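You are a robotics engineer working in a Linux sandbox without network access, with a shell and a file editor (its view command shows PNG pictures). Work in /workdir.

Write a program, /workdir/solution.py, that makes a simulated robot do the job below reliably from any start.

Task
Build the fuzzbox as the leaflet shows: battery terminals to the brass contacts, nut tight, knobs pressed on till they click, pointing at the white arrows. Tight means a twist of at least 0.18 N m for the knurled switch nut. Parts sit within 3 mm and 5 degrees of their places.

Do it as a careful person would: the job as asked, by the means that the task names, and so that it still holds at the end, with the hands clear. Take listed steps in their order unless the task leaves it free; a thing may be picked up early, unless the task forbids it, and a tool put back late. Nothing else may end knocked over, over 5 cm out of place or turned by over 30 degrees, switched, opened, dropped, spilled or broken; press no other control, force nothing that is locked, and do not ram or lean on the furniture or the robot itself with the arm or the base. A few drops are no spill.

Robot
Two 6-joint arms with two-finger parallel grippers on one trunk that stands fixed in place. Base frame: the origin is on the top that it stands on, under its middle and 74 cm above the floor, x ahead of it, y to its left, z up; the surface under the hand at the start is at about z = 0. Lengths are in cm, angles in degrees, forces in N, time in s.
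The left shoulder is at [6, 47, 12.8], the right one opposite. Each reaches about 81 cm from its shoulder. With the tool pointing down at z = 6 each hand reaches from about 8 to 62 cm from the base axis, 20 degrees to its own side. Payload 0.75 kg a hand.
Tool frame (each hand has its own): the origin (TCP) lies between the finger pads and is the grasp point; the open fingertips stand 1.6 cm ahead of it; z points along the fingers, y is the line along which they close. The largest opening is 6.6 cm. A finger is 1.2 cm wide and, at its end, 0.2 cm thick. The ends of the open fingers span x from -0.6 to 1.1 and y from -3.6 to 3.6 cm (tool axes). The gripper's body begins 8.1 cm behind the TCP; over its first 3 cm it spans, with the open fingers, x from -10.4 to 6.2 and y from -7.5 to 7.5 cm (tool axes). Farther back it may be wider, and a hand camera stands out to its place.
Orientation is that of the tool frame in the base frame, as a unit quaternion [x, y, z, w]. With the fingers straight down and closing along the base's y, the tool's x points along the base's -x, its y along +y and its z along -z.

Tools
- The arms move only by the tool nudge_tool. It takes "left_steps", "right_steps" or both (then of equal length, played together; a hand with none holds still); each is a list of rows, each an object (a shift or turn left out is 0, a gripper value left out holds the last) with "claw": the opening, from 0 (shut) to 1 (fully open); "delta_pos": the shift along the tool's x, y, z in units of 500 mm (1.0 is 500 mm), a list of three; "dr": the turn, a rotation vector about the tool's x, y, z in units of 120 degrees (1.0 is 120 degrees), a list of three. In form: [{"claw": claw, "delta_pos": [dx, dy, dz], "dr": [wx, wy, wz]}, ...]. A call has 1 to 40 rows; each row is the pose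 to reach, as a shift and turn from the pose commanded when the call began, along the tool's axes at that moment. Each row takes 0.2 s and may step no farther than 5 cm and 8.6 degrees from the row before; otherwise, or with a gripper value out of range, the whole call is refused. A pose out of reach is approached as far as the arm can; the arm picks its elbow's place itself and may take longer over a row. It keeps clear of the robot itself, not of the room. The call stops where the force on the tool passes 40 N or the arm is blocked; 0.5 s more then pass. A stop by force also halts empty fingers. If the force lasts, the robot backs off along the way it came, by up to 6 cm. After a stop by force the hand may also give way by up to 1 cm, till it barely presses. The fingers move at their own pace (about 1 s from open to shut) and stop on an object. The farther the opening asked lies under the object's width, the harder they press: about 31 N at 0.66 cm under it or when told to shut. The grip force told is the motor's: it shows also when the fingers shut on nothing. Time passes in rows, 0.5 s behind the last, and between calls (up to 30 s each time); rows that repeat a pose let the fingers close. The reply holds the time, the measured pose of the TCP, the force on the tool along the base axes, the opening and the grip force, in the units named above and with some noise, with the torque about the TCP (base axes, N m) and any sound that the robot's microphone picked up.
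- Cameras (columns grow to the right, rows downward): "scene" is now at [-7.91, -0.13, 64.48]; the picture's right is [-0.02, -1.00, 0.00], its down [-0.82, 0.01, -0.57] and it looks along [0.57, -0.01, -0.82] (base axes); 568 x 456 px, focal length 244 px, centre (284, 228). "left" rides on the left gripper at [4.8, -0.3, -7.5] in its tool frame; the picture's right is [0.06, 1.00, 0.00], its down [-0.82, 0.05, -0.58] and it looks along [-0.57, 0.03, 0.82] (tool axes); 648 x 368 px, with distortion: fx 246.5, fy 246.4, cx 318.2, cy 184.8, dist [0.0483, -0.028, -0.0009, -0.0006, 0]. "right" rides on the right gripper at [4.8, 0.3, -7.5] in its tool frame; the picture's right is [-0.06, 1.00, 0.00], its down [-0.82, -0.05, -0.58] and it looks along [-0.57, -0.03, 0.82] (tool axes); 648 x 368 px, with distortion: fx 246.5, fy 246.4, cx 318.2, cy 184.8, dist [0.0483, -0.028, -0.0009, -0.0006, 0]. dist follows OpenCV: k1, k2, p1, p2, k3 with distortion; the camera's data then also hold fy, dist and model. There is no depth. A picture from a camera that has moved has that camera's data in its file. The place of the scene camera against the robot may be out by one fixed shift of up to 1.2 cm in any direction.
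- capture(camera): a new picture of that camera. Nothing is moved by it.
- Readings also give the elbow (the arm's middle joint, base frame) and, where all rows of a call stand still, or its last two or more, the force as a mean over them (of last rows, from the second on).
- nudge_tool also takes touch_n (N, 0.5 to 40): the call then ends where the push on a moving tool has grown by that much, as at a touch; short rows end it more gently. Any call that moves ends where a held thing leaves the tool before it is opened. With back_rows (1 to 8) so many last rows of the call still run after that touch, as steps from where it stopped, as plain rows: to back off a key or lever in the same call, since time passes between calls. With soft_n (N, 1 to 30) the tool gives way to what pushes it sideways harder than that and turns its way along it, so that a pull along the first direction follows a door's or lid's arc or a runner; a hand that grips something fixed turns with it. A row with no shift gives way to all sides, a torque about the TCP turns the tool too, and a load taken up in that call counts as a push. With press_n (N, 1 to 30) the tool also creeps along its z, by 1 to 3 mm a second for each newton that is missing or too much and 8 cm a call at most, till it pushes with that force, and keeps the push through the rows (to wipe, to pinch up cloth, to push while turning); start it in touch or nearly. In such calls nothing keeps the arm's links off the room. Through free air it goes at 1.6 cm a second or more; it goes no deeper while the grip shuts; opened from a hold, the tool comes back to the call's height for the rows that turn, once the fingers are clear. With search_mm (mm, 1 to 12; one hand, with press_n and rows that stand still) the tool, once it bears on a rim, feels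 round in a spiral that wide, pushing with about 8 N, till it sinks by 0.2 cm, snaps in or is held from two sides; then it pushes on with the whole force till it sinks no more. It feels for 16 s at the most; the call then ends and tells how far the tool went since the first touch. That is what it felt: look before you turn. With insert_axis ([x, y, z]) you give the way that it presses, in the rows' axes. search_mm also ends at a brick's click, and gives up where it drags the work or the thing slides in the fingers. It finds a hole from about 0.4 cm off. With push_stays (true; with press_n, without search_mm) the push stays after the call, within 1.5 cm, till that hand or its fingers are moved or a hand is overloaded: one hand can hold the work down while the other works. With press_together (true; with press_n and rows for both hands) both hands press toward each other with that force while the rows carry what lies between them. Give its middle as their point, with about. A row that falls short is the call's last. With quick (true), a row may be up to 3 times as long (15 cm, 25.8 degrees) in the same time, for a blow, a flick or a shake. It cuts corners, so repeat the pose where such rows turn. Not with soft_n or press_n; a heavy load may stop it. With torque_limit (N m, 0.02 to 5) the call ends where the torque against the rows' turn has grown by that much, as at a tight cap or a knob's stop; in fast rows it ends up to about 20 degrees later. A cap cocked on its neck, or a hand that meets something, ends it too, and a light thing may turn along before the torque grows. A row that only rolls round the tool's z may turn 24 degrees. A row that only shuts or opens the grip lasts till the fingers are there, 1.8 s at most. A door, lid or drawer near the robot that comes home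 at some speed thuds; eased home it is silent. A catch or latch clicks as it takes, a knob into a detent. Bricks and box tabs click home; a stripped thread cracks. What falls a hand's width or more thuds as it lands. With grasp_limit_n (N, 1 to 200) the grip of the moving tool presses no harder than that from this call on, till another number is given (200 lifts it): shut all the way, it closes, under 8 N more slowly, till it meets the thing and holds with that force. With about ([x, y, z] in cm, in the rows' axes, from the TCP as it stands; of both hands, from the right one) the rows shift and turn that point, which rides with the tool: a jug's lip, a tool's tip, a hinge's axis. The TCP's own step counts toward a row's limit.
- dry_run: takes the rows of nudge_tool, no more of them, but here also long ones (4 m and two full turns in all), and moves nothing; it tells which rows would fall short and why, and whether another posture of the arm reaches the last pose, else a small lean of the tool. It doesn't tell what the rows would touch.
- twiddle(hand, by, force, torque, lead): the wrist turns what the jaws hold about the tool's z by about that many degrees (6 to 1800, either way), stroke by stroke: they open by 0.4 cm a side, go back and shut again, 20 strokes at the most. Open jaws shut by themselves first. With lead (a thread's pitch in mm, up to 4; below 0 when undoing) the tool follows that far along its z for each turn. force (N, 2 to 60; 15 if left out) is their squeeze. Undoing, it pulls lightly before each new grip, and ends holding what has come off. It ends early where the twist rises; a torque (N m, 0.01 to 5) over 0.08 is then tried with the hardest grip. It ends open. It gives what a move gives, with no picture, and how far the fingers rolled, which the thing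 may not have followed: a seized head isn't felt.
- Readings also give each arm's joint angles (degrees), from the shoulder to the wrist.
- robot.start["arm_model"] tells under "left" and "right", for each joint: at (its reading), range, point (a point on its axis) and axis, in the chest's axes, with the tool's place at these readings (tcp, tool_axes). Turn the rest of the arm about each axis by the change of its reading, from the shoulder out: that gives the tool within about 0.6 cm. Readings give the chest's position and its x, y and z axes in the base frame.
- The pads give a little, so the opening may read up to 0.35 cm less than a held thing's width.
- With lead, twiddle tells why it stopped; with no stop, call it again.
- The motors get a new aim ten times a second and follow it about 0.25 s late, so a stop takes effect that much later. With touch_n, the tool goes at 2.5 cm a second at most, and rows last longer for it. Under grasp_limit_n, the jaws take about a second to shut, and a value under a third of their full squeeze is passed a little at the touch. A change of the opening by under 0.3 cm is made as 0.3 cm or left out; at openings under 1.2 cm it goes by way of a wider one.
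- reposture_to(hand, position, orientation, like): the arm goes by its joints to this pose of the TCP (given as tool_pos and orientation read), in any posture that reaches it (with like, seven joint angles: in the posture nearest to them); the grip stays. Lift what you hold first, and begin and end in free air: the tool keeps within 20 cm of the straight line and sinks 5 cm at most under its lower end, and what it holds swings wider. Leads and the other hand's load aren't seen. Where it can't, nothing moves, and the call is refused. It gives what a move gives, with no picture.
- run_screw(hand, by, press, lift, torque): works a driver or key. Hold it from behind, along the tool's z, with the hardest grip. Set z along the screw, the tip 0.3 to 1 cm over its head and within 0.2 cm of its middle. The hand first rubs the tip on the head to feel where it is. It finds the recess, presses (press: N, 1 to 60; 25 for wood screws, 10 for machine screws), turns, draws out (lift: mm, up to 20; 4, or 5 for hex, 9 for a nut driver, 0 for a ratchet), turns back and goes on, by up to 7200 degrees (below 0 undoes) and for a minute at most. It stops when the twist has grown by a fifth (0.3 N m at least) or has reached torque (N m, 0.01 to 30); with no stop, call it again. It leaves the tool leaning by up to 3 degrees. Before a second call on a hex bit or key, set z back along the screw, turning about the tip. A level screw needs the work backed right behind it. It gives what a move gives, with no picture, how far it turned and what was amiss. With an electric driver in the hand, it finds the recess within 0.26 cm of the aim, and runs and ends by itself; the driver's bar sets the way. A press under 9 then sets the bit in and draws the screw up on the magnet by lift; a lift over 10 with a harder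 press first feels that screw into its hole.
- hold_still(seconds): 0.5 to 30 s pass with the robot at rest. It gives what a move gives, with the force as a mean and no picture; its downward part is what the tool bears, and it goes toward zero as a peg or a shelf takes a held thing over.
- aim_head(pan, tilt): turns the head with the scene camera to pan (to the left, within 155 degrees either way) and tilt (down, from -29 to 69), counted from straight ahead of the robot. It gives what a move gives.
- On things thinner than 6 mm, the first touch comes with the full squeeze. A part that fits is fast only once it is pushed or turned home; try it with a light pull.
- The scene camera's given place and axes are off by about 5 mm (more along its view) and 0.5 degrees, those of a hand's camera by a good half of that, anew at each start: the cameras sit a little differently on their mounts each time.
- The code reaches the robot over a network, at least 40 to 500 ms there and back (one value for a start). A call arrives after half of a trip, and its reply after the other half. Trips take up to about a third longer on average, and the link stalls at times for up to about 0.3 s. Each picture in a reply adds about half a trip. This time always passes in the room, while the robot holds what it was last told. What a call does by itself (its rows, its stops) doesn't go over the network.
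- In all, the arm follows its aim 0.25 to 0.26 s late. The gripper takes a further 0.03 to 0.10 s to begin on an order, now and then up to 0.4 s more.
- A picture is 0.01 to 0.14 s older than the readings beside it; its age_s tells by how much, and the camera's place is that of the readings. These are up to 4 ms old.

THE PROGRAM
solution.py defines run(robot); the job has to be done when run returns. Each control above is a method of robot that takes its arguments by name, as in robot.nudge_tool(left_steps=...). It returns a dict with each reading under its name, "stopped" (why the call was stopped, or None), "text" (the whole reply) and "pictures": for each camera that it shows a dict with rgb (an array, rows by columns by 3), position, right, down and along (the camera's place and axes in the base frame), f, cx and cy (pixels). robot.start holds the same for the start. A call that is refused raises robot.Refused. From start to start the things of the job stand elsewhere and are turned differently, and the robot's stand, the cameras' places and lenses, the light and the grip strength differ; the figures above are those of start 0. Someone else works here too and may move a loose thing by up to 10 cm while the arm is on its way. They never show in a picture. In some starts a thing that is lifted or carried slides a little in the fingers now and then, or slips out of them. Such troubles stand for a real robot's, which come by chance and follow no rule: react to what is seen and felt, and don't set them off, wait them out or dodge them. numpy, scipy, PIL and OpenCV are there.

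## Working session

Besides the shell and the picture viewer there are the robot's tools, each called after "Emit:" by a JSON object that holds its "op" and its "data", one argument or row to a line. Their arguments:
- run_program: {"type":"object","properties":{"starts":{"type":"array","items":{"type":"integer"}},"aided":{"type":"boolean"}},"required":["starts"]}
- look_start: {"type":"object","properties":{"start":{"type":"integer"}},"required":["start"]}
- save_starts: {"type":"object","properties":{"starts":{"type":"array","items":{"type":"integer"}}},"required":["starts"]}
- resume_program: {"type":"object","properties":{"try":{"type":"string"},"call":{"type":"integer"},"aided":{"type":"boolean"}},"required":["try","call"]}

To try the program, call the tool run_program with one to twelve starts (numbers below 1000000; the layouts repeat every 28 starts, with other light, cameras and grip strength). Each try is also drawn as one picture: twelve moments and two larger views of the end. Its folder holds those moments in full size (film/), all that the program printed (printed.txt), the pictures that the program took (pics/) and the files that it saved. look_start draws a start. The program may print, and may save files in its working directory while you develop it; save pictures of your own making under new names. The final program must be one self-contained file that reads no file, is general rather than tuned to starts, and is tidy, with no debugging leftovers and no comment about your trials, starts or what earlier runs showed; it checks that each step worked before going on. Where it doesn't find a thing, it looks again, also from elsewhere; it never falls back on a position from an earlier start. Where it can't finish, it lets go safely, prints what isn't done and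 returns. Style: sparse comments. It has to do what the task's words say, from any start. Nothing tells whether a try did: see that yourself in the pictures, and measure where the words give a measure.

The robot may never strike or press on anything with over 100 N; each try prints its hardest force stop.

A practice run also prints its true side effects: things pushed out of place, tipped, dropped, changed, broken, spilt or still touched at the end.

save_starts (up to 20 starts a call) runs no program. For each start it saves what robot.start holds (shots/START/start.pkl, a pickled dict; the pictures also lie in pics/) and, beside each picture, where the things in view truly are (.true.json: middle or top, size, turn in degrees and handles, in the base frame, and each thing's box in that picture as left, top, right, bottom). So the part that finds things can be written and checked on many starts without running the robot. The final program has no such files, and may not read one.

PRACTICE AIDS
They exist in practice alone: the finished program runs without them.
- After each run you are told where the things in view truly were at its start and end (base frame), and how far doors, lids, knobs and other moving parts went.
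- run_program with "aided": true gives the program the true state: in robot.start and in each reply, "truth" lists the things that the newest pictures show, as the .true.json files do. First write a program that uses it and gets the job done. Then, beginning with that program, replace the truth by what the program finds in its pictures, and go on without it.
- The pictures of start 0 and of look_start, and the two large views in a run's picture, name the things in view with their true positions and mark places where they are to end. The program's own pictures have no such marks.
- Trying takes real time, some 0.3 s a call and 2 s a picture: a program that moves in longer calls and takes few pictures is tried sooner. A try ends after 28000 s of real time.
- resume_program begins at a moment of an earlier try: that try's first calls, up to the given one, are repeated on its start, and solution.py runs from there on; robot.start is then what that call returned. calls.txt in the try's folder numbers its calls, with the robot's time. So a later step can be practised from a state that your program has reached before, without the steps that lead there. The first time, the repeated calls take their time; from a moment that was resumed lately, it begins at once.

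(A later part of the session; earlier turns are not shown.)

```bash
cd /workdir; cat src/7_steps.py
```

```text
# ---------------------------------------------------------------- the job

NUT_GAP, STROKE, TIGHT = 4, 300, .3


class Job(Bench):

    # ---- picking

    def hand_for(self, part, height, grasp=None):
        """Where the hand is when its part is this high above its seat."""
        return raised(self.base.T @ part.seat, height) @ (inv(part.relative) if grasp is None else grasp)

    def grasps(self, part):
        """Hand poses in the part's frame, each with a cost."""
        for yaw in range(0, 360, 15) if part.round else (0, 180):
            for pitch in (0, 8, -8, 15, -15, 22, -22):
                yield hand_down(part.grip, yaw, pitch) @ pose(-PAD), abs(pitch) / 10

    def plan_grasp(self, part):
        """The arm and grasp that serve both for taking the part and for putting it on its seat."""
        options, nearer = [], self.nearer_arm(part.T[:3, 3])
        for grasp, cost in self.grasps(part):
            for arm in self.arms:
                here, there = part.T @ grasp, self.hand_for(part, 0, grasp)
                if part is self.nut:
                    there = self.hand_for(part, 0, flat(yaw=-arm.wrist_roll(there)) @ grasp)
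                rolls = [arm.wrist_roll(here), arm.wrist_roll(there)]
                options.append((cost + (norm(rolls) / 170) ** 2 + (arm is not nearer), arm, grasp, here, there))
        best = (np.inf, None, None)
        for cost, arm, grasp, here, there in sorted(options, key=lambda option: option[0]):
            if cost >= best[0]:
                break
            room = min(self.clearance(here, part.opening, part, part.parent is self.base),
                       self.clearance(there, part.opening, part, True))
            cost += 6 * max(0, 1 - room) ** 2
            top = raised(there, BUTTON_TOP + 1 - part.seat[2, 3])
            if room > .1 and cost < best[0] and all(arm.reaches(T) for T in (top, raised(here, 4), there, here)):
                best = (cost, arm, grasp)
        return best[1:]

    def find(self, part):
        if part.local is None:
            self.survey()
        if part.local is None:
            raise Trouble(f"the {part.name} is not in sight")
        top = apply(part.T, (0, 0, part.size[2]))
        arm = self.nearer_arm(top)
        yaw = arm.outward(top) / 2
        if part.long:
            yaw += wrap(2 * (heading(part.T) - yaw)) / 2
        if not self.recognise(self.look_at(arm, top, 9 if part.long else 7, yaw, part.size[0] / 2 - 2.5), part):
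            part.local = None
            raise Trouble(f"the {part.name} is not where it was")

    def take(self, part):
        """Closes a hand on a part where it lies."""
        arm, grasp = self.plan_grasp(part)
        if arm is None:
            raise Trouble(f"no way to take the {part.name}")
        self.travel(arm, raised(part.T @ grasp, min(3.5, part.size[2] - part.grip[2] + 1.8)), opening=part.opening)
        self.expect(arm.look(), part, .5)
        arm.reach(raised(part.T @ grasp, 1.1), across=.2, along=.4, tries=2)
        arm.reach(part.T @ grasp)
        self.expect(arm.look(), part, .4)
        held = inv(arm.T) @ part.T
        if part.parent is None:
            part.origin = part.T
        arm.grip(0)
        if abs(arm.opening - part.size[1]) > .5:
            arm.grip(part.opening)
            raise Trouble(f"the {part.name} is not in the hand")
        held[1, 3] -= apply(held, part.grip)[1]
        part.put(held, np.zeros((6, 6)), arm)
        self.may_have_slid(part)
        arm.clicked = False
        return arm

    def expect(self, view, part, share):
        if not self.track(view, part, share=share):
            part.parent = part.local = None
            raise Trouble(f"the {part.name} is not where it was")

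    def pick(self, part):
        lift = 2 + (part.entry if part.parent is self.base else 0)
        arm = self.take(part)
        arm.move(raised(arm.T, lift))
        self.check_hold(part)
        if part is self.nut:
            part.seat = part.seat @ flat(yaw=-arm.wrist_roll(self.hand_for(part, 0)))

    def may_have_slid(self, part, far=1):
        A = adjoint(inv(pose(PAD)) @ part.relative)
        part.loosen(A @ spread(.12 * far, .04, .12 * far, .7, 2.5 * far, 3 if part.round else .7) @ A.T)

    def check_hold(self, part):
        """Sees how a part sits in the hand; gives the view."""
        arm = part.parent
        if arm.opening < part.size[1] - .6:
            raise Trouble(f"the {part.name} has slipped out")
        view = arm.look()
        for far in (1, 4):
            self.may_have_slid(part, far)
            if self.track(view, part, 16, .36):
                return view
        raise Trouble(f"the {part.name} sits badly in the hand")

    # ---- placing

    def offset(self, part):
        return gap(self.base.T @ part.seat, part.T)

    def lookout(self, part):
        """A pose above the seat from which the hand sees the pedal past its load."""
        arm, low = part.parent, self.hand_for(part, part.entry)
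        above = next(self.safe_levels(arm, low, low))
        if not part.long:
            return above
        shifts = [pose(self.base.T[:3, :3] @ (x, y, 0)) @ above for x in (-2, 2, 0) for y in (7, -7)]
        return min(shifts, key=lambda T: norm(T[:3, 3] - arm.pivots[0]) + 100 * (T[0, 3] < 18 or not arm.reaches(T)))

    def bring(self, part):
        arm = part.parent
        self.travel(arm, self.lookout(part))
        if not self.locate_pedal(self.check_hold(part)):
            self.find_pedal(arm.twin)
            self.travel(arm, self.lookout(part))
            if not self.locate_pedal(self.check_hold(part)):
                raise Trouble("the pedal is not in sight")
        low = self.hand_for(part, part.entry)
        arm.move(next(self.safe_levels(arm, low, low)))

    def sink(self, part, floor):
        """Takes a held part down in short steps, till it bears on something."""
        arm, height = part.parent, self.offset(part)[2]
        while height > floor:
            height = max(floor, height - .5)
            arm.move(self.hand_for(part, height), touching=True, pushes=(0, 0))
            if arm.force[2] > 8 or self.offset(part)[2] > height + .4:
                return

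    def lower(self, part):
        """Sets a held part on its seat, rubbing it to and fro where it catches; tells whether it got there."""
        arm, floor = part.parent, .55 if part in self.knobs else -.6
        arm.reach(self.hand_for(part, part.entry + .45), across=.08, along=.25)
        self.sink(part, floor)
        for side, y in (-1, 0), (1, .13), (-1, -.13), (1, .26), (-1, -.26):
            height = self.offset(part)[2]
            if height < part.slack - .1:
                break
            hand = self.hand_for(part, height - .2)
            sweep = [pose(self.base.T[:3, :3] @ (side * x, y, 0)) @ hand for x in (0, .15, .3, .15, 0, -.15, -.3, -.15, 0)]
            arm.move(*sweep, touching=True)
            if self.offset(part)[2] < height - .15:
                self.sink(part, floor)
        if part in self.knobs and arm.clicked:
            return True
        self.may_have_shifted()
        self.track_pedal(self.check_hold(part))
        miss = self.offset(part)
        return miss[2] < part.slack and norm(miss[3:5]) < (6 if part.round else 3.5)

    def insert(self, part):
        arm = part.parent
        arm.move(self.hand_for(part, part.entry + 1), sinking=True)
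        for _ in range(3):
            view = self.check_hold(part)
            if not self.track_pedal(view) and self.cover.mounted and not self.locate_pedal(view):
                raise Trouble("the pedal is not in sight")
            if self.lower(part):
                return
            arm.move(raised(arm.T, part.entry + .9 - self.offset(part)[2]))
        raise Trouble(f"the {part.name} doesn't go in")

    def let_go(self, part):
        """Leaves a part on the pedal and takes the hand up."""
        arm, local = part.parent, inv(self.base.T) @ part.T
        arm.grip(part.opening)
        part.put(local, spread(.1, .1, .15, 2, 2, 2), self.base)
        part.mounted = part in self.knobs and arm.clicked
        arm.move(raised(arm.T, 3.5))
        self.may_have_shifted(.05)
        return arm.look()

    def confirm(self, view, part):
        """Checks that a part sits in its place, and takes it as a piece of the pedal from then on."""
        self.track_pedal(view)
        if not self.track(view, part):
            part.parent = part.local = None
            raise Trouble(f"the {part.name} is not on the pedal")
        miss = self.offset(part)
        self.debug_miss(part, miss)
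        if norm(miss[:2]) > .4 or miss[2] > min(part.slack + .15, .6) or norm(miss[3:5]) > (8 if part.round else 4):
            raise Trouble(f"the {part.name} sits askew")
        if part.long:
            self.may_have_shifted()
            part.put(part.seat, spread(.03, .03, .03, .15, .1, .2), self.base)
        part.mounted = part not in self.knobs
        self.track_pedal(view)

    def debug_miss(self, part, miss):
        pass

    def present(self, part):
        """Brings a part, from wherever it is, down onto its seat."""
        if part.parent is None:
            self.find(part)
        self.pick(part)
        self.bring(part)
        self.insert(part)

    def mount(self, part):
        self.present(part)
        self.confirm(self.let_go(part), part)

    # ---- the nut

    def steady(self, arm):
        """Sets shut fingertips on the far end of the cover, so that the pedal can't spin."""
        if not self.locate_pedal(self.look_at(arm, apply(self.base.T, (-3, 0, DECK)), 8, heading(self.base.T))):
            self.find_pedal(arm)
        tips = self.base.T @ hand_down((-7, -1.3, DECK), -8, 55) @ pose((-.87, 0, -1.7))
        arm.move(raised(tips, 3), opening=0)
        arm.reach(raised(tips, .8))
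        self.hold_down(arm, tips)
        if abs(arm.T[2, 3] - tips[2, 3]) > .5:
            raise Trouble("the hand misses the cover")
        self.busy = None

    def hold_down(self, arm, tips):
        arm.move(raised(tips, -.2), touching=True, pushes=(0, .5, 1, 1.5))

    def switch(self):
        return apply(self.base.T, (SWITCH, 0, DECK))

    def round_nut(self, arm, roll, height, inset=0.):
        """The hand's pose round the switch, with the fingertips this high above the cover."""
        return hand_down(self.switch() + (0, 0, height + 1.7), arm.outward(self.switch()) + roll) @ pose((-inset, 0, 0))

    def regrip_nut(self, arm, inset):
        """Winds the wrist back and grips the nut, this far from the wrist's axis toward the middle of the pads."""
        arm.grip(NUT_GAP)
        arm.roll(arm.wrist_roll(arm.T) - STROKE / 2)
        if arm.adrift:
            arm.resync()
        if not self.locate_pedal(arm.look()):
            raise Trouble("the pedal is not in sight")
        height = .45 + .7 * max(0, THREAD - PITCH * self.turned / 360)
        arm.reach(self.round_nut(arm, STROKE / 2, height, inset), across=.13, along=.2)
        arm.grip(0)
        self.check_nut(arm)

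    def check_nut(self, arm):
        if abs(arm.opening - 2.6) > .22:
            raise Trouble("the nut is not between the fingers")

    def run_down(self, arm):
        """Turns the nut stroke by stroke, till it meets resistance."""
        for _ in range(15):
            self.regrip_nut(arm, .1)
            far_to_go = self.turned + 2 * STROKE < 360 * THREAD / PITCH
            if self.turned < 3 * STROKE:
                arm.move(raised(arm.T, -.15), touching=True)
            stopped = arm.roll(STROKE, 20 if far_to_go else 10, torque_limit=.14)
            self.check_nut(arm)
            self.turned += STROKE / 2 - arm.wrist_roll(arm.T)
            if stopped:
                return
        raise Trouble("the nut doesn't take the thread")

    def snug_up(self, arm):
        """Turns the nut by a few degrees at a time; tells whether it got tight."""
        self.regrip_nut(arm, .25)
        twists = [0]
        while min(twists[-2:]) < TIGHT and arm.wrist_roll(arm.T) > STROKE / 2 - 70:
            arm.roll(8 if twists[-1] < .12 else 4 if twists[-1] < TIGHT else 2)
            self.check_nut(arm)
            twists.append(arm.twist)
        print("turned", self.turned, "twists", twists)
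        return min(twists[-2:]) >= TIGHT

    def tighten(self):
        arm = self.nearer_arm(self.switch())
        self.steady(arm.twin)
        self.travel(arm, self.round_nut(arm, 0, 2.6), opening=NUT_GAP)
        self.may_have_shifted()
        if not self.locate_pedal(arm.look()):
            raise Trouble("the pedal is not in sight")
        arm.reach(self.round_nut(arm, 0, 1))
        for _ in range(4):
            self.run_down(arm)
            self.hold_down(arm.twin, arm.twin.T)
            if self.snug_up(arm):
                break
        else:
            raise Trouble("the nut doesn't get tight")
        self.empty(arm)
        self.empty(arm.twin)
        self.park(arm.twin)
        self.nut.put(flat(SWITCH, 0, DECK), spread(.03, .03, .3, .3, .3, 1), self.base)
        view = self.look_at(arm, self.switch(), 8, 0)
        if self.locate_pedal(view) and self.track(view, self.nut) and self.nut.relative[2, 3] > DECK + .65:
            raise Trouble("the nut binds before it is down")
        print("nut height", self.nut.relative[2, 3] - DECK)

    # ---- the knobs

    def press_in_grip(self, knob):
        """Pushes a knob down its shaft ever harder, keeping it pointed at its arrow, till it clicks or slides in the grip."""
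        arm, push = knob.parent, 0
        start, shaft, height, held = arm.T, pose(knob.T[:3, 3]), self.offset(knob)[2], knob.relative[2, 3]
        for _ in range(14):
            if arm.clicked or push > 3 or knob.relative[2, 3] < held - .2:
                return
            askew = self.offset(knob)[5]
            turn = wrap(heading(arm.T) - heading(start)) - askew * (abs(askew) > .6)
            hand = shaft @ flat(yaw=turn) @ inv(shaft) @ start
            if abs(askew) < 1.3:
                push += .6
                arm.pulse(raised(hand, -height), push)
            else:
                arm.move(raised(hand, -height * (push > 0)), touching=True)
            if not arm.clicked:
                self.track_pedal(self.check_hold(knob))

    def press_with_tips(self, arm, knob):
        tips = pose(apply(self.base.T @ knob.seat, (0, 0, knob.size[2])), arm.T[:3, :3]) @ pose((-.37, 0, -1.7))
        arm.move(raised(tips, 1.5), opening=0)
        arm.reach(raised(tips, .7))
        for push in np.arange(1.4, 4.5, .6):
            arm.pulse(tips, push)
            if arm.clicked:
                break
        missed = arm.T[2, 3] < tips[2, 3] - .5
        arm.move(raised(tips, 3), opening=knob.opening)
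        if missed:
            raise Trouble("the fingertips miss the knob")
        return arm.look()

    def press_on(self, knob):
        if knob.mounted:
            return
        if knob.parent is self.base and norm(self.offset(knob)[:3]) < .6:
            self.take(knob)
        else:
            self.present(knob)
        arm = knob.parent
        self.press_in_grip(knob)
        view = self.let_go(knob)
        if not arm.clicked:
            self.confirm(view, knob)
            if abs(self.offset(knob)[5]) > 3:
                raise Trouble("the knob points past its arrow")
            view = self.press_with_tips(arm, knob)
        knob.mounted = True
        self.track_pedal(view)
        self.track(view, knob)
        self.debug_miss(knob, self.offset(knob))

    # ---- the whole

    def put_back(self, part):
        arm = part.parent
        there = part.origin @ inv(part.relative)
        self.travel(arm, raised(there, 1.5))
        arm.move(raised(there, .6), sinking=True)
        arm.move(there, touching=True)
        arm.grip(part.opening)
        arm.move(raised(arm.T, 3))

    def empty(self, arm):
        part = self.held_by(arm)
        if part and arm.opening > part.size[1] - .6 and norm(self.offset(part)[:3]) < .8:
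            self.let_go(part)
        elif part:
            if arm.opening > .5:
                self.put_back(part)
            part.parent = part.local = None
        elif self.clearance(arm.T, arm.opening) < .5:
            if arm.opening > .5:
                arm.grip(min(FULLY_OPEN, arm.opening + 1.4))
            arm.move(raised(arm.T, 3))

    def clear_hands(self):
        """Empties the hands and takes them away."""
        for step in self.empty, self.park:
            for arm in self.arms:
                for _ in range(3):
                    try:
                        step(arm)
                        break
                    except Trouble as trouble:
                        print("trouble:", trouble)

    def attempt(self, step, *parts):
        for _ in range(6):
            try:
                return step(*parts)
            except Trouble as trouble:
                print("trouble:", trouble)
                self.clear_hands()
        raise Trouble("gave up")

    def build(self):
        if self.base.local is None:
            self.attempt(self.calibrate)
            self.survey()
            self.stage("a")
        for part in self.battery, self.board, self.cover, self.nut:
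            if not part.mounted:
                self.attempt(self.mount, part)
                self.stage(part.name[:3])
        if not self.turned:
            self.attempt(self.tighten)
            self.stage("tight")
        for i, knob in enumerate(self.knobs):
            if not knob.mounted:
                self.attempt(self.press_on, knob)
                self.stage(f"k{i}")
        self.clear_hands()

    def stage(self, name):
        pass


def run(robot):
    Job(robot).build()
```

Emit:
{"op": "run_program", "data": {
  "starts": [3,14,15,17,18,19,20,21,22,24,26,27]
}}

```text
start 3: the program ran to its end; ended at 454 s after 324 calls; force stops 0; side effects: none; picture: runs/025_start3/film.png
truly, at the start (base frame, cm): yellow pedal battery middle [34.8, 23.9, 2.0], turned -5.0 degrees; fuzz circuit board middle [26.5, -17.0, 3.6], turned -90.0 degrees; orange pedal cover middle [36.8, 31.0, 2.8], turned 7.0 degrees; knurled switch nut middle [42.3, 11.8, 1.7], turned 36.0 degrees; black pedal knob middle [43.3, -5.4, 2.0], turned -110.0 degrees; black pedal knob middle [38.3, -10.2, 2.0], turned 147.0 degrees; black pedal knob middle [41.5, -14.6, 2.0], turned 125.0 degrees; pedal base middle [27.5, 4.0, 4.1], turned -90.0 degrees; pedal parts board middle [34.0, 4.0, 1.1], turned -90.0 degrees; fuzzbox leaflet middle [58.5, 4.0, 13.3], turned -90.0 degrees; teal t-shirt middle [59.2, -34.8, 4.4], its own corners (two of the hem, then the upper outer ends) [[49.8, -35.6, 0.3], [60.2, -32.9, 0.2], [51.1, -47.6, 1.2], [52.3, -28.8, 0.1]], the middle of its top edge [70.2, -38.0, 0.5], 12% lying open
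truly, at the end (base frame, cm): fuzz circuit board middle [27.2, 5.6, 5.0], turned -93.0 degrees; orange pedal cover middle [27.2, 3.8, 3.4], turned -93.0 degrees; knurled switch nut middle [26.9, -1.8, 5.7], turned 61.0 degrees; black pedal knob middle [27.4, 9.3, 6.1], turned -93.0 degrees; black pedal knob middle [27.2, 5.9, 6.1], turned -93.0 degrees; black pedal knob middle [27.1, 2.5, 6.1], turned -92.0 degrees; teal t-shirt middle [59.2, -34.8, 4.4], its own corners (two of the hem, then the upper outer ends) [[49.8, -35.6, 0.3], [60.2, -32.9, 0.2], [51.1, -47.6, 1.2], [52.3, -28.8, 0.1]], the middle of its top edge [70.2, -38.0, 0.5], 12% lying open; pedal base middle [27.1, 3.8, 4.1], turned -93.0 degrees; pedal parts board middle [34.0, 4.0, 1.1], turned -90.0 degrees

start 14: the program ran to its end; ended at 511 s after 340 calls; force stops 0; side effects: none; picture: runs/025_start14/film.png
truly, at the start (base frame, cm): yellow pedal battery middle [36.7, 21.8, 2.0], turned -78.0 degrees; fuzz circuit board middle [26.5, -17.0, 3.6], turned -90.0 degrees; orange pedal cover middle [27.5, 24.5, 2.8], turned -94.0 degrees; knurled switch nut middle [37.8, 14.1, 1.7], turned 151.0 degrees; black pedal knob middle [43.2, -2.4, 2.0], turned -87.0 degrees; black pedal knob middle [36.6, -5.8, 2.0], turned 100.0 degrees; black pedal knob middle [43.5, -17.8, 2.0], turned -128.0 degrees; pedal base middle [27.5, 4.0, 4.1], turned -90.0 degrees; pedal parts board middle [34.0, 4.0, 1.1], turned -90.0 degrees; fuzzbox leaflet middle [59.8, -1.5, 13.3], turned -92.0 degrees
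truly, at the end (base frame, cm): fuzz circuit board middle [27.0, 6.0, 5.0], turned -96.0 degrees; orange pedal cover middle [26.7, 4.1, 3.4], turned -96.0 degrees; knurled switch nut middle [26.2, -1.5, 5.7], turned 74.0 degrees; black pedal knob middle [27.3, 9.7, 6.1], turned -100.0 degrees; black pedal knob middle [27.0, 6.3, 6.1], turned -97.0 degrees; black pedal knob middle [26.7, 2.9, 6.1], turned -97.0 degrees; pedal base middle [26.7, 4.1, 4.1], turned -96.0 degrees; teal t-shirt middle [59.2, -34.8, 4.4], its own corners (two of the hem, then the upper outer ends) [[49.8, -35.6, 0.3], [60.2, -32.9, 0.2], [51.1, -47.6, 1.2], [52.3, -28.8, 0.1]], the middle of its top edge [70.2, -38.0, 0.5], 12% lying open; pedal parts board middle [34.0, 4.0, 1.1], turned -90.0 degrees

start 15: the program ran to its end; ended at 575 s after 388 calls; force stops 0; side effects: none; picture: runs/025_start15/film.png
truly, at the start (base frame, cm): yellow pedal battery middle [41.2, 21.3, 2.0], turned 55.0 degrees; fuzz circuit board middle [26.5, -17.0, 3.6], turned -90.0 degrees; orange pedal cover middle [38.1, 30.6, 2.8], turned 14.0 degrees; knurled switch nut middle [40.5, 13.4, 1.7], turned 14.0 degrees; black pedal knob middle [43.1, -5.2, 2.0], turned 27.0 degrees; black pedal knob middle [37.5, -7.8, 2.0], turned -105.0 degrees; black pedal knob middle [41.6, -11.4, 2.0], turned 161.0 degrees; pedal base middle [27.5, 4.0, 4.1], turned -90.0 degrees; pedal parts board middle [34.0, 4.0, 1.1], turned -90.0 degrees; fuzzbox leaflet middle [60.4, 5.1, 13.3], turned -90.0 degrees; teal t-shirt middle [59.2, -34.8, 4.4], its own corners (two of the hem, then the upper outer ends) [[49.8, -35.6, 0.3], [60.2, -32.9, 0.2], [51.1, -47.6, 1.2], [52.3, -28.8, 0.1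]], the middle of its top edge [70.2, -38.0, 0.5], 12% lying open
truly, at the end (base frame, cm): fuzz circuit board middle [27.1, 6.0, 5.0], turned -93.0 degrees; orange pedal cover middle [27.0, 4.1, 3.4], turned -94.0 degrees; knurled switch nut middle [26.6, -1.5, 5.7], turned -53.0 degrees; black pedal knob middle [27.4, 9.7, 6.1], turned -94.0 degrees; black pedal knob middle [27.2, 6.3, 6.1], turned -93.0 degrees; black pedal knob middle [27.0, 2.9, 6.1], turned -91.0 degrees; teal t-shirt middle [59.2, -34.8, 4.4], its own corners (two of the hem, then the upper outer ends) [[49.8, -35.6, 0.3], [60.2, -32.9, 0.2], [51.1, -47.6, 1.2], [52.3, -28.8, 0.1]], the middle of its top edge [70.2, -38.0, 0.5], 12% lying open; pedal base middle [27.0, 4.1, 4.1], turned -94.0 degrees; pedal parts board middle [34.0, 4.0, 1.1], turned -90.0 degrees
the knob is not where it was; the pedal is not in sight

start 17: the program ran to its end; ended at 524 s after 317 calls; force stops 0; side effects: none; picture: runs/025_start17/film.png
truly, at the start (base frame, cm): yellow pedal battery middle [30.9, 22.1, 2.0], turned -120.0 degrees; fuzz circuit board middle [21.5, -17.0, 3.6], turned -90.0 degrees; orange pedal cover middle [22.5, 24.5, 2.8], turned -94.0 degrees; knurled switch nut middle [37.9, 13.5, 1.7], turned 105.0 degrees; black pedal knob middle [36.3, -3.1, 2.0], turned -72.0 degrees; black pedal knob middle [36.7, -10.5, 2.0], turned -87.0 degrees; black pedal knob middle [33.5, -16.4, 2.0], turned 104.0 degrees; pedal parts board middle [29.0, 4.0, 1.1], turned -90.0 degrees; pedal base middle [22.5, 4.0, 4.1], turned -90.0 degrees; fuzzbox leaflet middle [54.9, 3.9, 13.3], turned -91.0 degrees; teal t-shirt middle [54.2, -34.7, 4.4], its own corners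 (two of the hem, then the upper outer ends) [[44.8, -35.5, 0.3], [55.2, -32.9, 0.2], [46.1, -47.6, 1.2], [47.3, -28.8, 0.1]], the middle of its top edge [65.2, -37.9, 0.5], 12% lying open
truly, at the end (base frame, cm): fuzz circuit board middle [21.9, 5.6, 5.0], turned -96.0 degrees; orange pedal cover middle [21.7, 3.8, 3.4], turned -96.0 degrees; knurled switch nut middle [21.2, -1.8, 5.7], turned 130.0 degrees; black pedal knob middle [22.3, 9.3, 6.1], turned -95.0 degrees; black pedal knob middle [21.9, 5.9, 6.1], turned -92.0 degrees; black pedal knob middle [21.6, 2.6, 6.1], turned -97.0 degrees; teal t-shirt middle [54.2, -34.7, 4.4], its own corners (two of the hem, then the upper outer ends) [[44.8, -35.5, 0.3], [55.2, -32.9, 0.2], [46.1, -47.6, 1.2], [47.3, -28.8, 0.1]], the middle of its top edge [65.2, -37.9, 0.5], 12% lying open; pedal parts board middle [29.0, 4.0, 1.1], turned -90.0 degrees; pedal base middle [21.8, 3.8, 4.1], turned -96.0 degrees; fuzzbox leaflet middle [54.9, 3.9, 13.3], turned -91.0 degrees; rubber stamp middle [42.0, 77.0, 17.2], turned -90.0 degrees

start 18: the program ran to its end; ended at 563 s after 370 calls; force stops 0; side effects: none; picture: runs/025_start18/film.png
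truly, at the start (base frame, cm): yellow pedal battery middle [37.1, 23.0, 2.0], turned 139.0 degrees; fuzz circuit board middle [21.5, -17.0, 3.6], turned -90.0 degrees; orange pedal cover middle [25.2, 25.7, 2.8], turned -95.0 degrees; knurled switch nut middle [33.9, 11.8, 1.7], turned -110.0 degrees; black pedal knob middle [36.0, -3.7, 2.0], turned 53.0 degrees; black pedal knob middle [32.5, -7.8, 2.0], turned -105.0 degrees; black pedal knob middle [38.0, -13.9, 2.0], turned 134.0 degrees; pedal parts board middle [29.0, 4.0, 1.1], turned -90.0 degrees; pedal base middle [22.5, 4.0, 4.1], turned -90.0 degrees; fuzzbox leaflet middle [54.7, 4.9, 13.3], turned -92.0 degrees; teal t-shirt middle [54.2, -34.8, 4.4], its own corners (two of the hem, then the upper outer ends) [[44.8, -35.5, 0.3], [55.2, -32.9, 0.2], [46.1, -47.6, 1.2], [47.3, -28.8, 0.1]], the middle of its top edge [65.2, -38.0, 0.5], 12% lying open
truly, at the end (base frame, cm): fuzz circuit board middle [22.3, 5.8, 5.0], turned -94.0 degrees; orange pedal cover middle [22.1, 3.9, 3.4], turned -94.0 degrees; knurled switch nut middle [21.7, -1.8, 5.7], turned 148.0 degrees; black pedal knob middle [22.6, 9.5, 6.1], turned -95.0 degrees; black pedal knob middle [22.3, 6.1, 6.1], turned -92.0 degrees; black pedal knob middle [22.1, 2.7, 6.1], turned -95.0 degrees; teal t-shirt middle [54.2, -34.8, 4.4], its own corners (two of the hem, then the upper outer ends) [[44.8, -35.5, 0.3], [55.2, -32.9, 0.2], [46.1, -47.6, 1.2], [47.3, -28.8, 0.1]], the middle of its top edge [65.2, -38.0, 0.5], 12% lying open; pedal parts board middle [29.0, 4.0, 1.1], turned -90.0 degrees; pedal base middle [22.1, 3.8, 4.1], turned -94.0 degrees; fuzzbox leaflet middle [54.7, 4.9, 13.3], turned -92.0 degrees
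stopped in row 1 (left hand): the he; stopped in row 5 (left hand): the he

start 19: the program ran to its end; ended at 729 s after 399 calls; force stops 0; side effects: none; picture: runs/025_start19/film.png
truly, at the start (base frame, cm): yellow pedal battery middle [38.0, 16.0, 2.0], turned -108.0 degrees; fuzz circuit board middle [26.5, -17.0, 3.6], turned -90.0 degrees; orange pedal cover middle [31.5, 29.7, 2.8], turned 176.0 degrees; knurled switch nut middle [43.2, 13.6, 1.7], turned -5.0 degrees; black pedal knob middle [36.8, -3.2, 2.0], turned 125.0 degrees; black pedal knob middle [37.5, -7.8, 2.0], turned -105.0 degrees; black pedal knob middle [34.6, -16.4, 2.0], turned -16.0 degrees; pedal base middle [27.5, 4.0, 4.1], turned -90.0 degrees; pedal parts board middle [34.0, 4.0, 1.1], turned -90.0 degrees; fuzzbox leaflet middle [59.2, 7.5, 13.3], turned -90.0 degrees; teal t-shirt middle [59.2, -34.8, 4.4], its own corners (two of the hem, then the upper outer ends) [[49.8, -35.6, 0.3], [60.2, -32.9, 0.2], [51.1, -47.6, 1.2], [52.3, -28.8, 0.1]], the middle of its top edge [70.2, -38.0, 0.5], 12% lying open
truly, at the end (base frame, cm): fuzz circuit board middle [27.2, 5.6, 5.0], turned -94.0 degrees; orange pedal cover middle [27.1, 3.8, 3.4], turned -95.0 degrees; knurled switch nut middle [26.6, -1.8, 5.7], turned 28.0 degrees; black pedal knob middle [27.4, 9.3, 6.1], turned -95.0 degrees; black pedal knob middle [27.2, 5.9, 6.1], turned -93.0 degrees; black pedal knob middle [26.9, 2.5, 6.1], turned -96.0 degrees; teal t-shirt middle [59.2, -34.8, 4.4], its own corners (two of the hem, then the upper outer ends) [[49.8, -35.6, 0.3], [60.2, -32.9, 0.2], [51.1, -47.6, 1.2], [52.3, -28.8, 0.1]], the middle of its top edge [70.2, -38.0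, 0.5], 12% lying open; pedal base middle [27.0, 3.8, 4.1], turned -95.0 degrees; pedal parts board middle [34.0, 3.9, 1.1], turned -90.0 degrees; fuzzbox leaflet middle [59.2, 7.5, 13.3], turned -90.0 degrees
the cover is not where it was; the cover doesn't go in

start 20: the program ran to its end; ended at 502 s after 323 calls; force stops 0; side effects: none; picture: runs/025_start20/film.png
truly, at the start (base frame, cm): yellow pedal battery middle [42.9, 24.5, 2.0], turned 22.0 degrees; fuzz circuit board middle [26.5, -17.0, 3.6], turned -90.0 degrees; orange pedal cover middle [29.7, 26.3, 2.8], turned -75.0 degrees; knurled switch nut middle [41.5, 15.4, 1.7], turned 118.0 degrees; black pedal knob middle [41.2, -3.2, 2.0], turned -26.0 degrees; black pedal knob middle [35.2, -7.4, 2.0], turned -7.0 degrees; black pedal knob middle [43.5, -15.4, 2.0], turned 123.0 degrees; pedal base middle [27.5, 4.0, 4.1], turned -90.0 degrees; pedal parts board middle [34.0, 4.0, 1.1], turned -90.0 degrees; fuzzbox leaflet middle [59.5, 1.6, 13.3], turned -89.0 degrees
truly, at the end (base frame, cm): fuzz circuit board middle [26.9, 5.8, 5.0], turned -96.0 degrees; orange pedal cover middle [26.7, 4.0, 3.4], turned -96.0 degrees; knurled switch nut middle [26.1, -1.6, 5.7], turned 64.0 degrees; black pedal knob middle [27.3, 9.5, 6.1], turned -98.0 degrees; black pedal knob middle [26.9, 6.1, 6.1], turned -96.0 degrees; black pedal knob middle [26.5, 2.7, 6.1], turned -94.0 degrees; pedal base middle [26.7, 4.0, 4.1], turned -96.0 degrees; teal t-shirt middle [59.2, -34.7, 4.4], its own corners (two of the hem, then the upper outer ends) [[49.8, -35.5, 0.3], [60.2, -32.9, 0.2], [51.1, -47.6, 1.2], [52.3, -28.8, 0.1]], the middle of its top edge [70.2, -37.9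, 0.5], 12% lying open; pedal parts board middle [34.0, 4.0, 1.1], turned -90.0 degrees
the cover is not where it was

start 21: the program ran to its end; ended at 563 s after 359 calls; force stops 0; side effects: none; picture: runs/025_start21/film.png
truly, at the start (base frame, cm): yellow pedal battery middle [42.9, 23.0, 2.0], turned 87.0 degrees; fuzz circuit board middle [26.5, -17.0, 3.6], turned -90.0 degrees; orange pedal cover middle [27.5, 24.5, 2.8], turned -94.0 degrees; knurled switch nut middle [40.4, 16.7, 1.7], turned 100.0 degrees; black pedal knob middle [37.5, -2.0, 2.0], turned -65.0 degrees; black pedal knob middle [35.9, -10.1, 2.0], turned 140.0 degrees; black pedal knob middle [38.1, -17.5, 2.0], turned 59.0 degrees; pedal base middle [27.5, 4.0, 4.1], turned -90.0 degrees; pedal parts board middle [34.0, 4.0, 1.1], turned -90.0 degrees; fuzzbox leaflet middle [60.7, 3.4, 13.3], turned -90.0 degrees; teal t-shirt middle [59.2, -34.8, 4.4], its own corners (two of the hem, then the upper outer ends) [[49.8, -35.6, 0.3], [60.2, -32.9, 0.2], [51.1, -47.6, 1.2], [52.3, -28.8, 0.1]], the middle of its top edge [70.2, -38.0, 0.5], 12% lying open
truly, at the end (base frame, cm): fuzz circuit board middle [26.6, 5.4, 5.0], turned -100.0 degrees; orange pedal cover middle [26.2, 3.6, 3.4], turned -100.0 degrees; knurled switch nut middle [25.3, -2.0, 5.7], turned 40.0 degrees; black pedal knob middle [27.2, 9.0, 6.1], turned -101.0 degrees; black pedal knob middle [26.6, 5.7, 6.1], turned -100.0 degrees; black pedal knob middle [26.0, 2.3, 6.1], turned -100.0 degrees; teal t-shirt middle [59.2, -34.8, 4.4], its own corners (two of the hem, then the upper outer ends) [[49.8, -35.6, 0.3], [60.2, -32.9, 0.2], [51.1, -47.6, 1.2], [52.3, -28.8, 0.1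]], the middle of its top edge [70.2, -38.0, 0.5], 12% lying open; pedal base middle [26.3, 3.5, 4.1], turned -100.0 degrees; pedal parts board middle [34.0, 4.0, 1.1], turned -90.0 degrees
the knob is not where it was

start 22: the program ran to its end; ended at 256 s after 122 calls; force stops 0; side effects: none; picture: runs/025_start22/film.png
truly, at the start (base frame, cm): yellow pedal battery middle [39.7, 29.5, 2.0], turned 72.0 degrees; fuzz circuit board middle [26.5, -17.0, 3.6], turned -90.0 degrees; orange pedal cover middle [29.1, 31.4, 2.8], turned 99.0 degrees; knurled switch nut middle [36.8, 20.0, 1.7], turned 88.0 degrees; black pedal knob middle [37.5, -2.0, 2.0], turned -65.0 degrees; black pedal knob middle [42.8, -7.8, 2.0], turned -158.0 degrees; black pedal knob middle [41.5, -12.5, 2.0], turned -64.0 degrees; pedal base middle [27.5, 4.0, 4.1], turned -90.0 degrees; pedal parts board middle [34.0, 4.0, 1.1], turned -90.0 degrees; fuzzbox leaflet middle [59.5, -0.4, 13.3], turned -89.0 degrees; teal t-shirt middle [59.2, -34.8, 4.4], its own corners (two of the hem, then the upper outer ends) [[49.8, -35.6, 0.3], [60.2, -32.9, 0.2], [51.1, -47.6, 1.2], [52.3, -28.8, 0.1]], the middle of its top edge [70.2, -38.0, 0.5], 12% lying open
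truly, at the end (base frame, cm): fuzz circuit board middle [27.6, 6.0, 5.1], turned -90.0 degrees; orange pedal cover middle [29.1, 31.4, 2.8], turned 99.0 degrees; knurled switch nut middle [36.8, 20.0, 1.7], turned 88.0 degrees; black pedal knob middle [37.5, -2.0, 2.0], turned -65.0 degrees; black pedal knob middle [42.8, -7.8, 2.0], turned -158.0 degrees; black pedal knob middle [41.5, -12.5, 2.0], turned -64.0 degrees; teal t-shirt middle [59.2, -34.8, 4.4], its own corners (two of the hem, then the upper outer ends) [[49.8, -35.6, 0.3], [60.2, -32.9, 0.2], [51.1, -47.6, 1.2], [52.3, -28.8, 0.1]], the middle of its top edge [70.2, -38.0, 0.5], 12% lying open; pedal base middle [27.5, 4.0, 4.1], turned -90.0 degrees; pedal parts board middle [34.0, 4.0, 1.1], turned -90.0 degrees
EXC <run_path>.Trouble: gave up
the cover is not where it was; the cover is not where it was; the cover is not where it was; the cover is not where it was; the cover is not where it was; the cover is not where it was

start 24: the program ran to its end; ended at 446 s after 328 calls; force stops 0; side effects: none; picture: runs/025_start24/film.png
truly, at the start (base frame, cm): yellow pedal battery middle [37.6, 20.9, 2.0], turned -28.0 degrees; fuzz circuit board middle [21.5, -17.0, 3.6], turned -90.0 degrees; orange pedal cover middle [28.0, 30.1, 2.8], turned -165.0 degrees; knurled switch nut middle [36.3, 12.9, 1.7], turned 47.0 degrees; black pedal knob middle [38.1, -5.5, 2.0], turned -157.0 degrees; black pedal knob middle [32.4, -15.7, 2.0], turned -129.0 degrees; black pedal knob middle [34.2, -19.7, 2.0], turned -81.0 degrees; pedal parts board middle [29.0, 4.0, 1.1], turned -90.0 degrees; pedal base middle [22.5, 4.0, 4.1], turned -90.0 degrees; fuzzbox leaflet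 middle [55.2, 3.8, 13.3], turned -90.0 degrees; teal t-shirt middle [54.2, -34.8, 4.4], its own corners (two of the hem, then the upper outer ends) [[44.8, -35.5, 0.3], [55.2, -32.9, 0.2], [46.1, -47.6, 1.2], [47.3, -28.8, 0.1]], the middle of its top edge [65.2, -38.0, 0.5], 12% lying open
truly, at the end (base frame, cm): fuzz circuit board middle [22.3, 5.9, 5.0], turned -93.0 degrees; orange pedal cover middle [22.2, 4.1, 3.4], turned -93.0 degrees; knurled switch nut middle [22.0, -1.5, 5.7], turned -18.0 degrees; black pedal knob middle [22.5, 9.6, 6.1], turned -95.0 degrees; black pedal knob middle [22.3, 6.2, 6.1], turned -92.0 degrees; black pedal knob middle [22.2, 2.8, 6.1], turned -94.0 degrees; teal t-shirt middle [54.2, -34.8, 4.4], its own corners (two of the hem, then the upper outer ends) [[44.8, -35.5, 0.3], [55.2, -32.9, 0.2], [46.1, -47.6, 1.2], [47.3, -28.8, 0.1]], the middle of its top edge [65.2, -38.0, 0.5], 12% lying open; pedal parts board middle [29.0, 4.0, 1.1], turned -90.0 degrees; pedal base middle [22.2, 4.1, 4.1], turned -92.0 degrees; fuzzbox leaflet middle [55.2, 3.8, 13.3], turned -90.0 degrees; rubber stamp middle [42.0, 77.0, 17.2], turned -90.0 degrees

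start 26: the program ran to its end; ended at 567 s after 300 calls; force stops 0; side effects: none; picture: runs/025_start26/film.png
truly, at the start (base frame, cm): yellow pedal battery middle [36.2, 16.2, 2.0], turned 13.0 degrees; fuzz circuit board middle [21.5, -17.0, 3.6], turned -90.0 degrees; orange pedal cover middle [33.6, 29.7, 2.8], turned 0.0 degrees; knurled switch nut middle [33.5, 10.0, 1.7], turned -90.0 degrees; black pedal knob middle [37.5, -5.5, 2.0], turned -38.0 degrees; black pedal knob middle [32.5, -7.8, 2.0], turned -105.0 degrees; black pedal knob middle [36.4, -17.5, 2.0], turned -162.0 degrees; pedal parts board middle [29.0, 4.0, 1.1], turned -90.0 degrees; pedal base middle [22.5, 4.0, 4.1], turned -90.0 degrees; fuzzbox leaflet middle [53.5, 4.0, 13.3], turned -90.0 degrees; teal t-shirt middle [54.2, -34.8, 4.4], its own corners (two of the hem, then the upper outer ends) [[44.8, -35.5, 0.3], [55.2, -32.9, 0.2], [46.1, -47.6, 1.2], [47.3, -28.8, 0.1]], the middle of its top edge [65.2, -38.0, 0.5], 12% lying open
truly, at the end (base frame, cm): fuzz circuit board middle [21.9, 5.8, 5.0], turned -96.0 degrees; orange pedal cover middle [21.7, 3.9, 3.4], turned -96.0 degrees; knurled switch nut middle [21.2, -1.7, 5.7], turned -168.0 degrees; black pedal knob middle [22.3, 9.5, 6.1], turned -98.0 degrees; black pedal knob middle [21.9, 6.1, 6.1], turned -95.0 degrees; black pedal knob middle [21.6, 2.7, 6.1], turned -96.0 degrees; teal t-shirt middle [54.2, -34.8, 4.4], its own corners (two of the hem, then the upper outer ends) [[44.8, -35.5, 0.3], [55.2, -32.9, 0.2], [46.1, -47.6, 1.2], [47.3, -28.8, 0.1]], the middle of its top edge [65.2, -38.0, 0.5], 12% lying open; pedal parts board middle [29.0, 4.0, 1.1], turned -90.0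 degrees; pedal base middle [21.8, 3.9, 4.1], turned -96.0 degrees; fuzzbox leaflet middle [53.5, 4.0, 13.3], turned -90.0 degrees; rubber stamp middle [42.0, 77.0, 17.2], turned -90.0 degrees

start 27: the program ran to its end; ended at 483 s after 334 calls; force stops 0; side effects: none; picture: runs/025_start27/film.png
truly, at the start (base frame, cm): yellow pedal battery middle [38.3, 23.6, 2.0], turned -116.0 degrees; fuzz circuit board middle [26.5, -17.0, 3.6], turned -90.0 degrees; orange pedal cover middle [34.4, 31.4, 2.8], turned 176.0 degrees; knurled switch nut middle [38.5, 10.0, 1.7], turned -90.0 degrees; black pedal knob middle [40.3, -3.6, 2.0], turned 100.0 degrees; black pedal knob middle [42.1, -9.7, 2.0], turned -63.0 degrees; black pedal knob middle [40.1, -17.5, 2.0], turned -91.0 degrees; pedal base middle [27.5, 4.0, 4.1], turned -90.0 degrees; pedal parts board middle [34.0, 4.0, 1.1], turned -90.0 degrees; fuzzbox leaflet middle [58.5, 4.0, 13.3], turned -90.0 degrees; teal t-shirt middle [59.2, -34.8, 4.4], its own corners (two of the hem, then the upper outer ends) [[49.8, -35.6, 0.3], [60.2, -32.9, 0.2], [51.1, -47.6, 1.2], [52.3, -28.8, 0.1]], the middle of its top edge [70.2, -38.0, 0.5], 12% lying open
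truly, at the end (base frame, cm): orange pedal cover middle [27.6, 4.0, 3.4], turned -90.0 degrees; knurled switch nut middle [27.5, -1.6, 5.7], turned -154.0 degrees; black pedal knob middle [27.6, 9.6, 6.1], turned -90.0 degrees; black pedal knob middle [27.6, 6.2, 6.1], turned -89.0 degrees; black pedal knob middle [27.6, 2.8, 6.1], turned -89.0 degrees; teal t-shirt middle [59.2, -34.8, 4.4], its own corners (two of the hem, then the upper outer ends) [[49.8, -35.6, 0.3], [60.2, -32.9, 0.2], [51.1, -47.6, 1.2], [52.3, -28.8, 0.1]], the middle of its top edge [70.2, -38.0, 0.5], 12% lying open; pedal base middle [27.5, 4.0, 4.1], turned -90.0 degrees; pedal parts board middle [34.0, 4.0, 1.1], turned -90.0 degrees
the knob is not where it was
```

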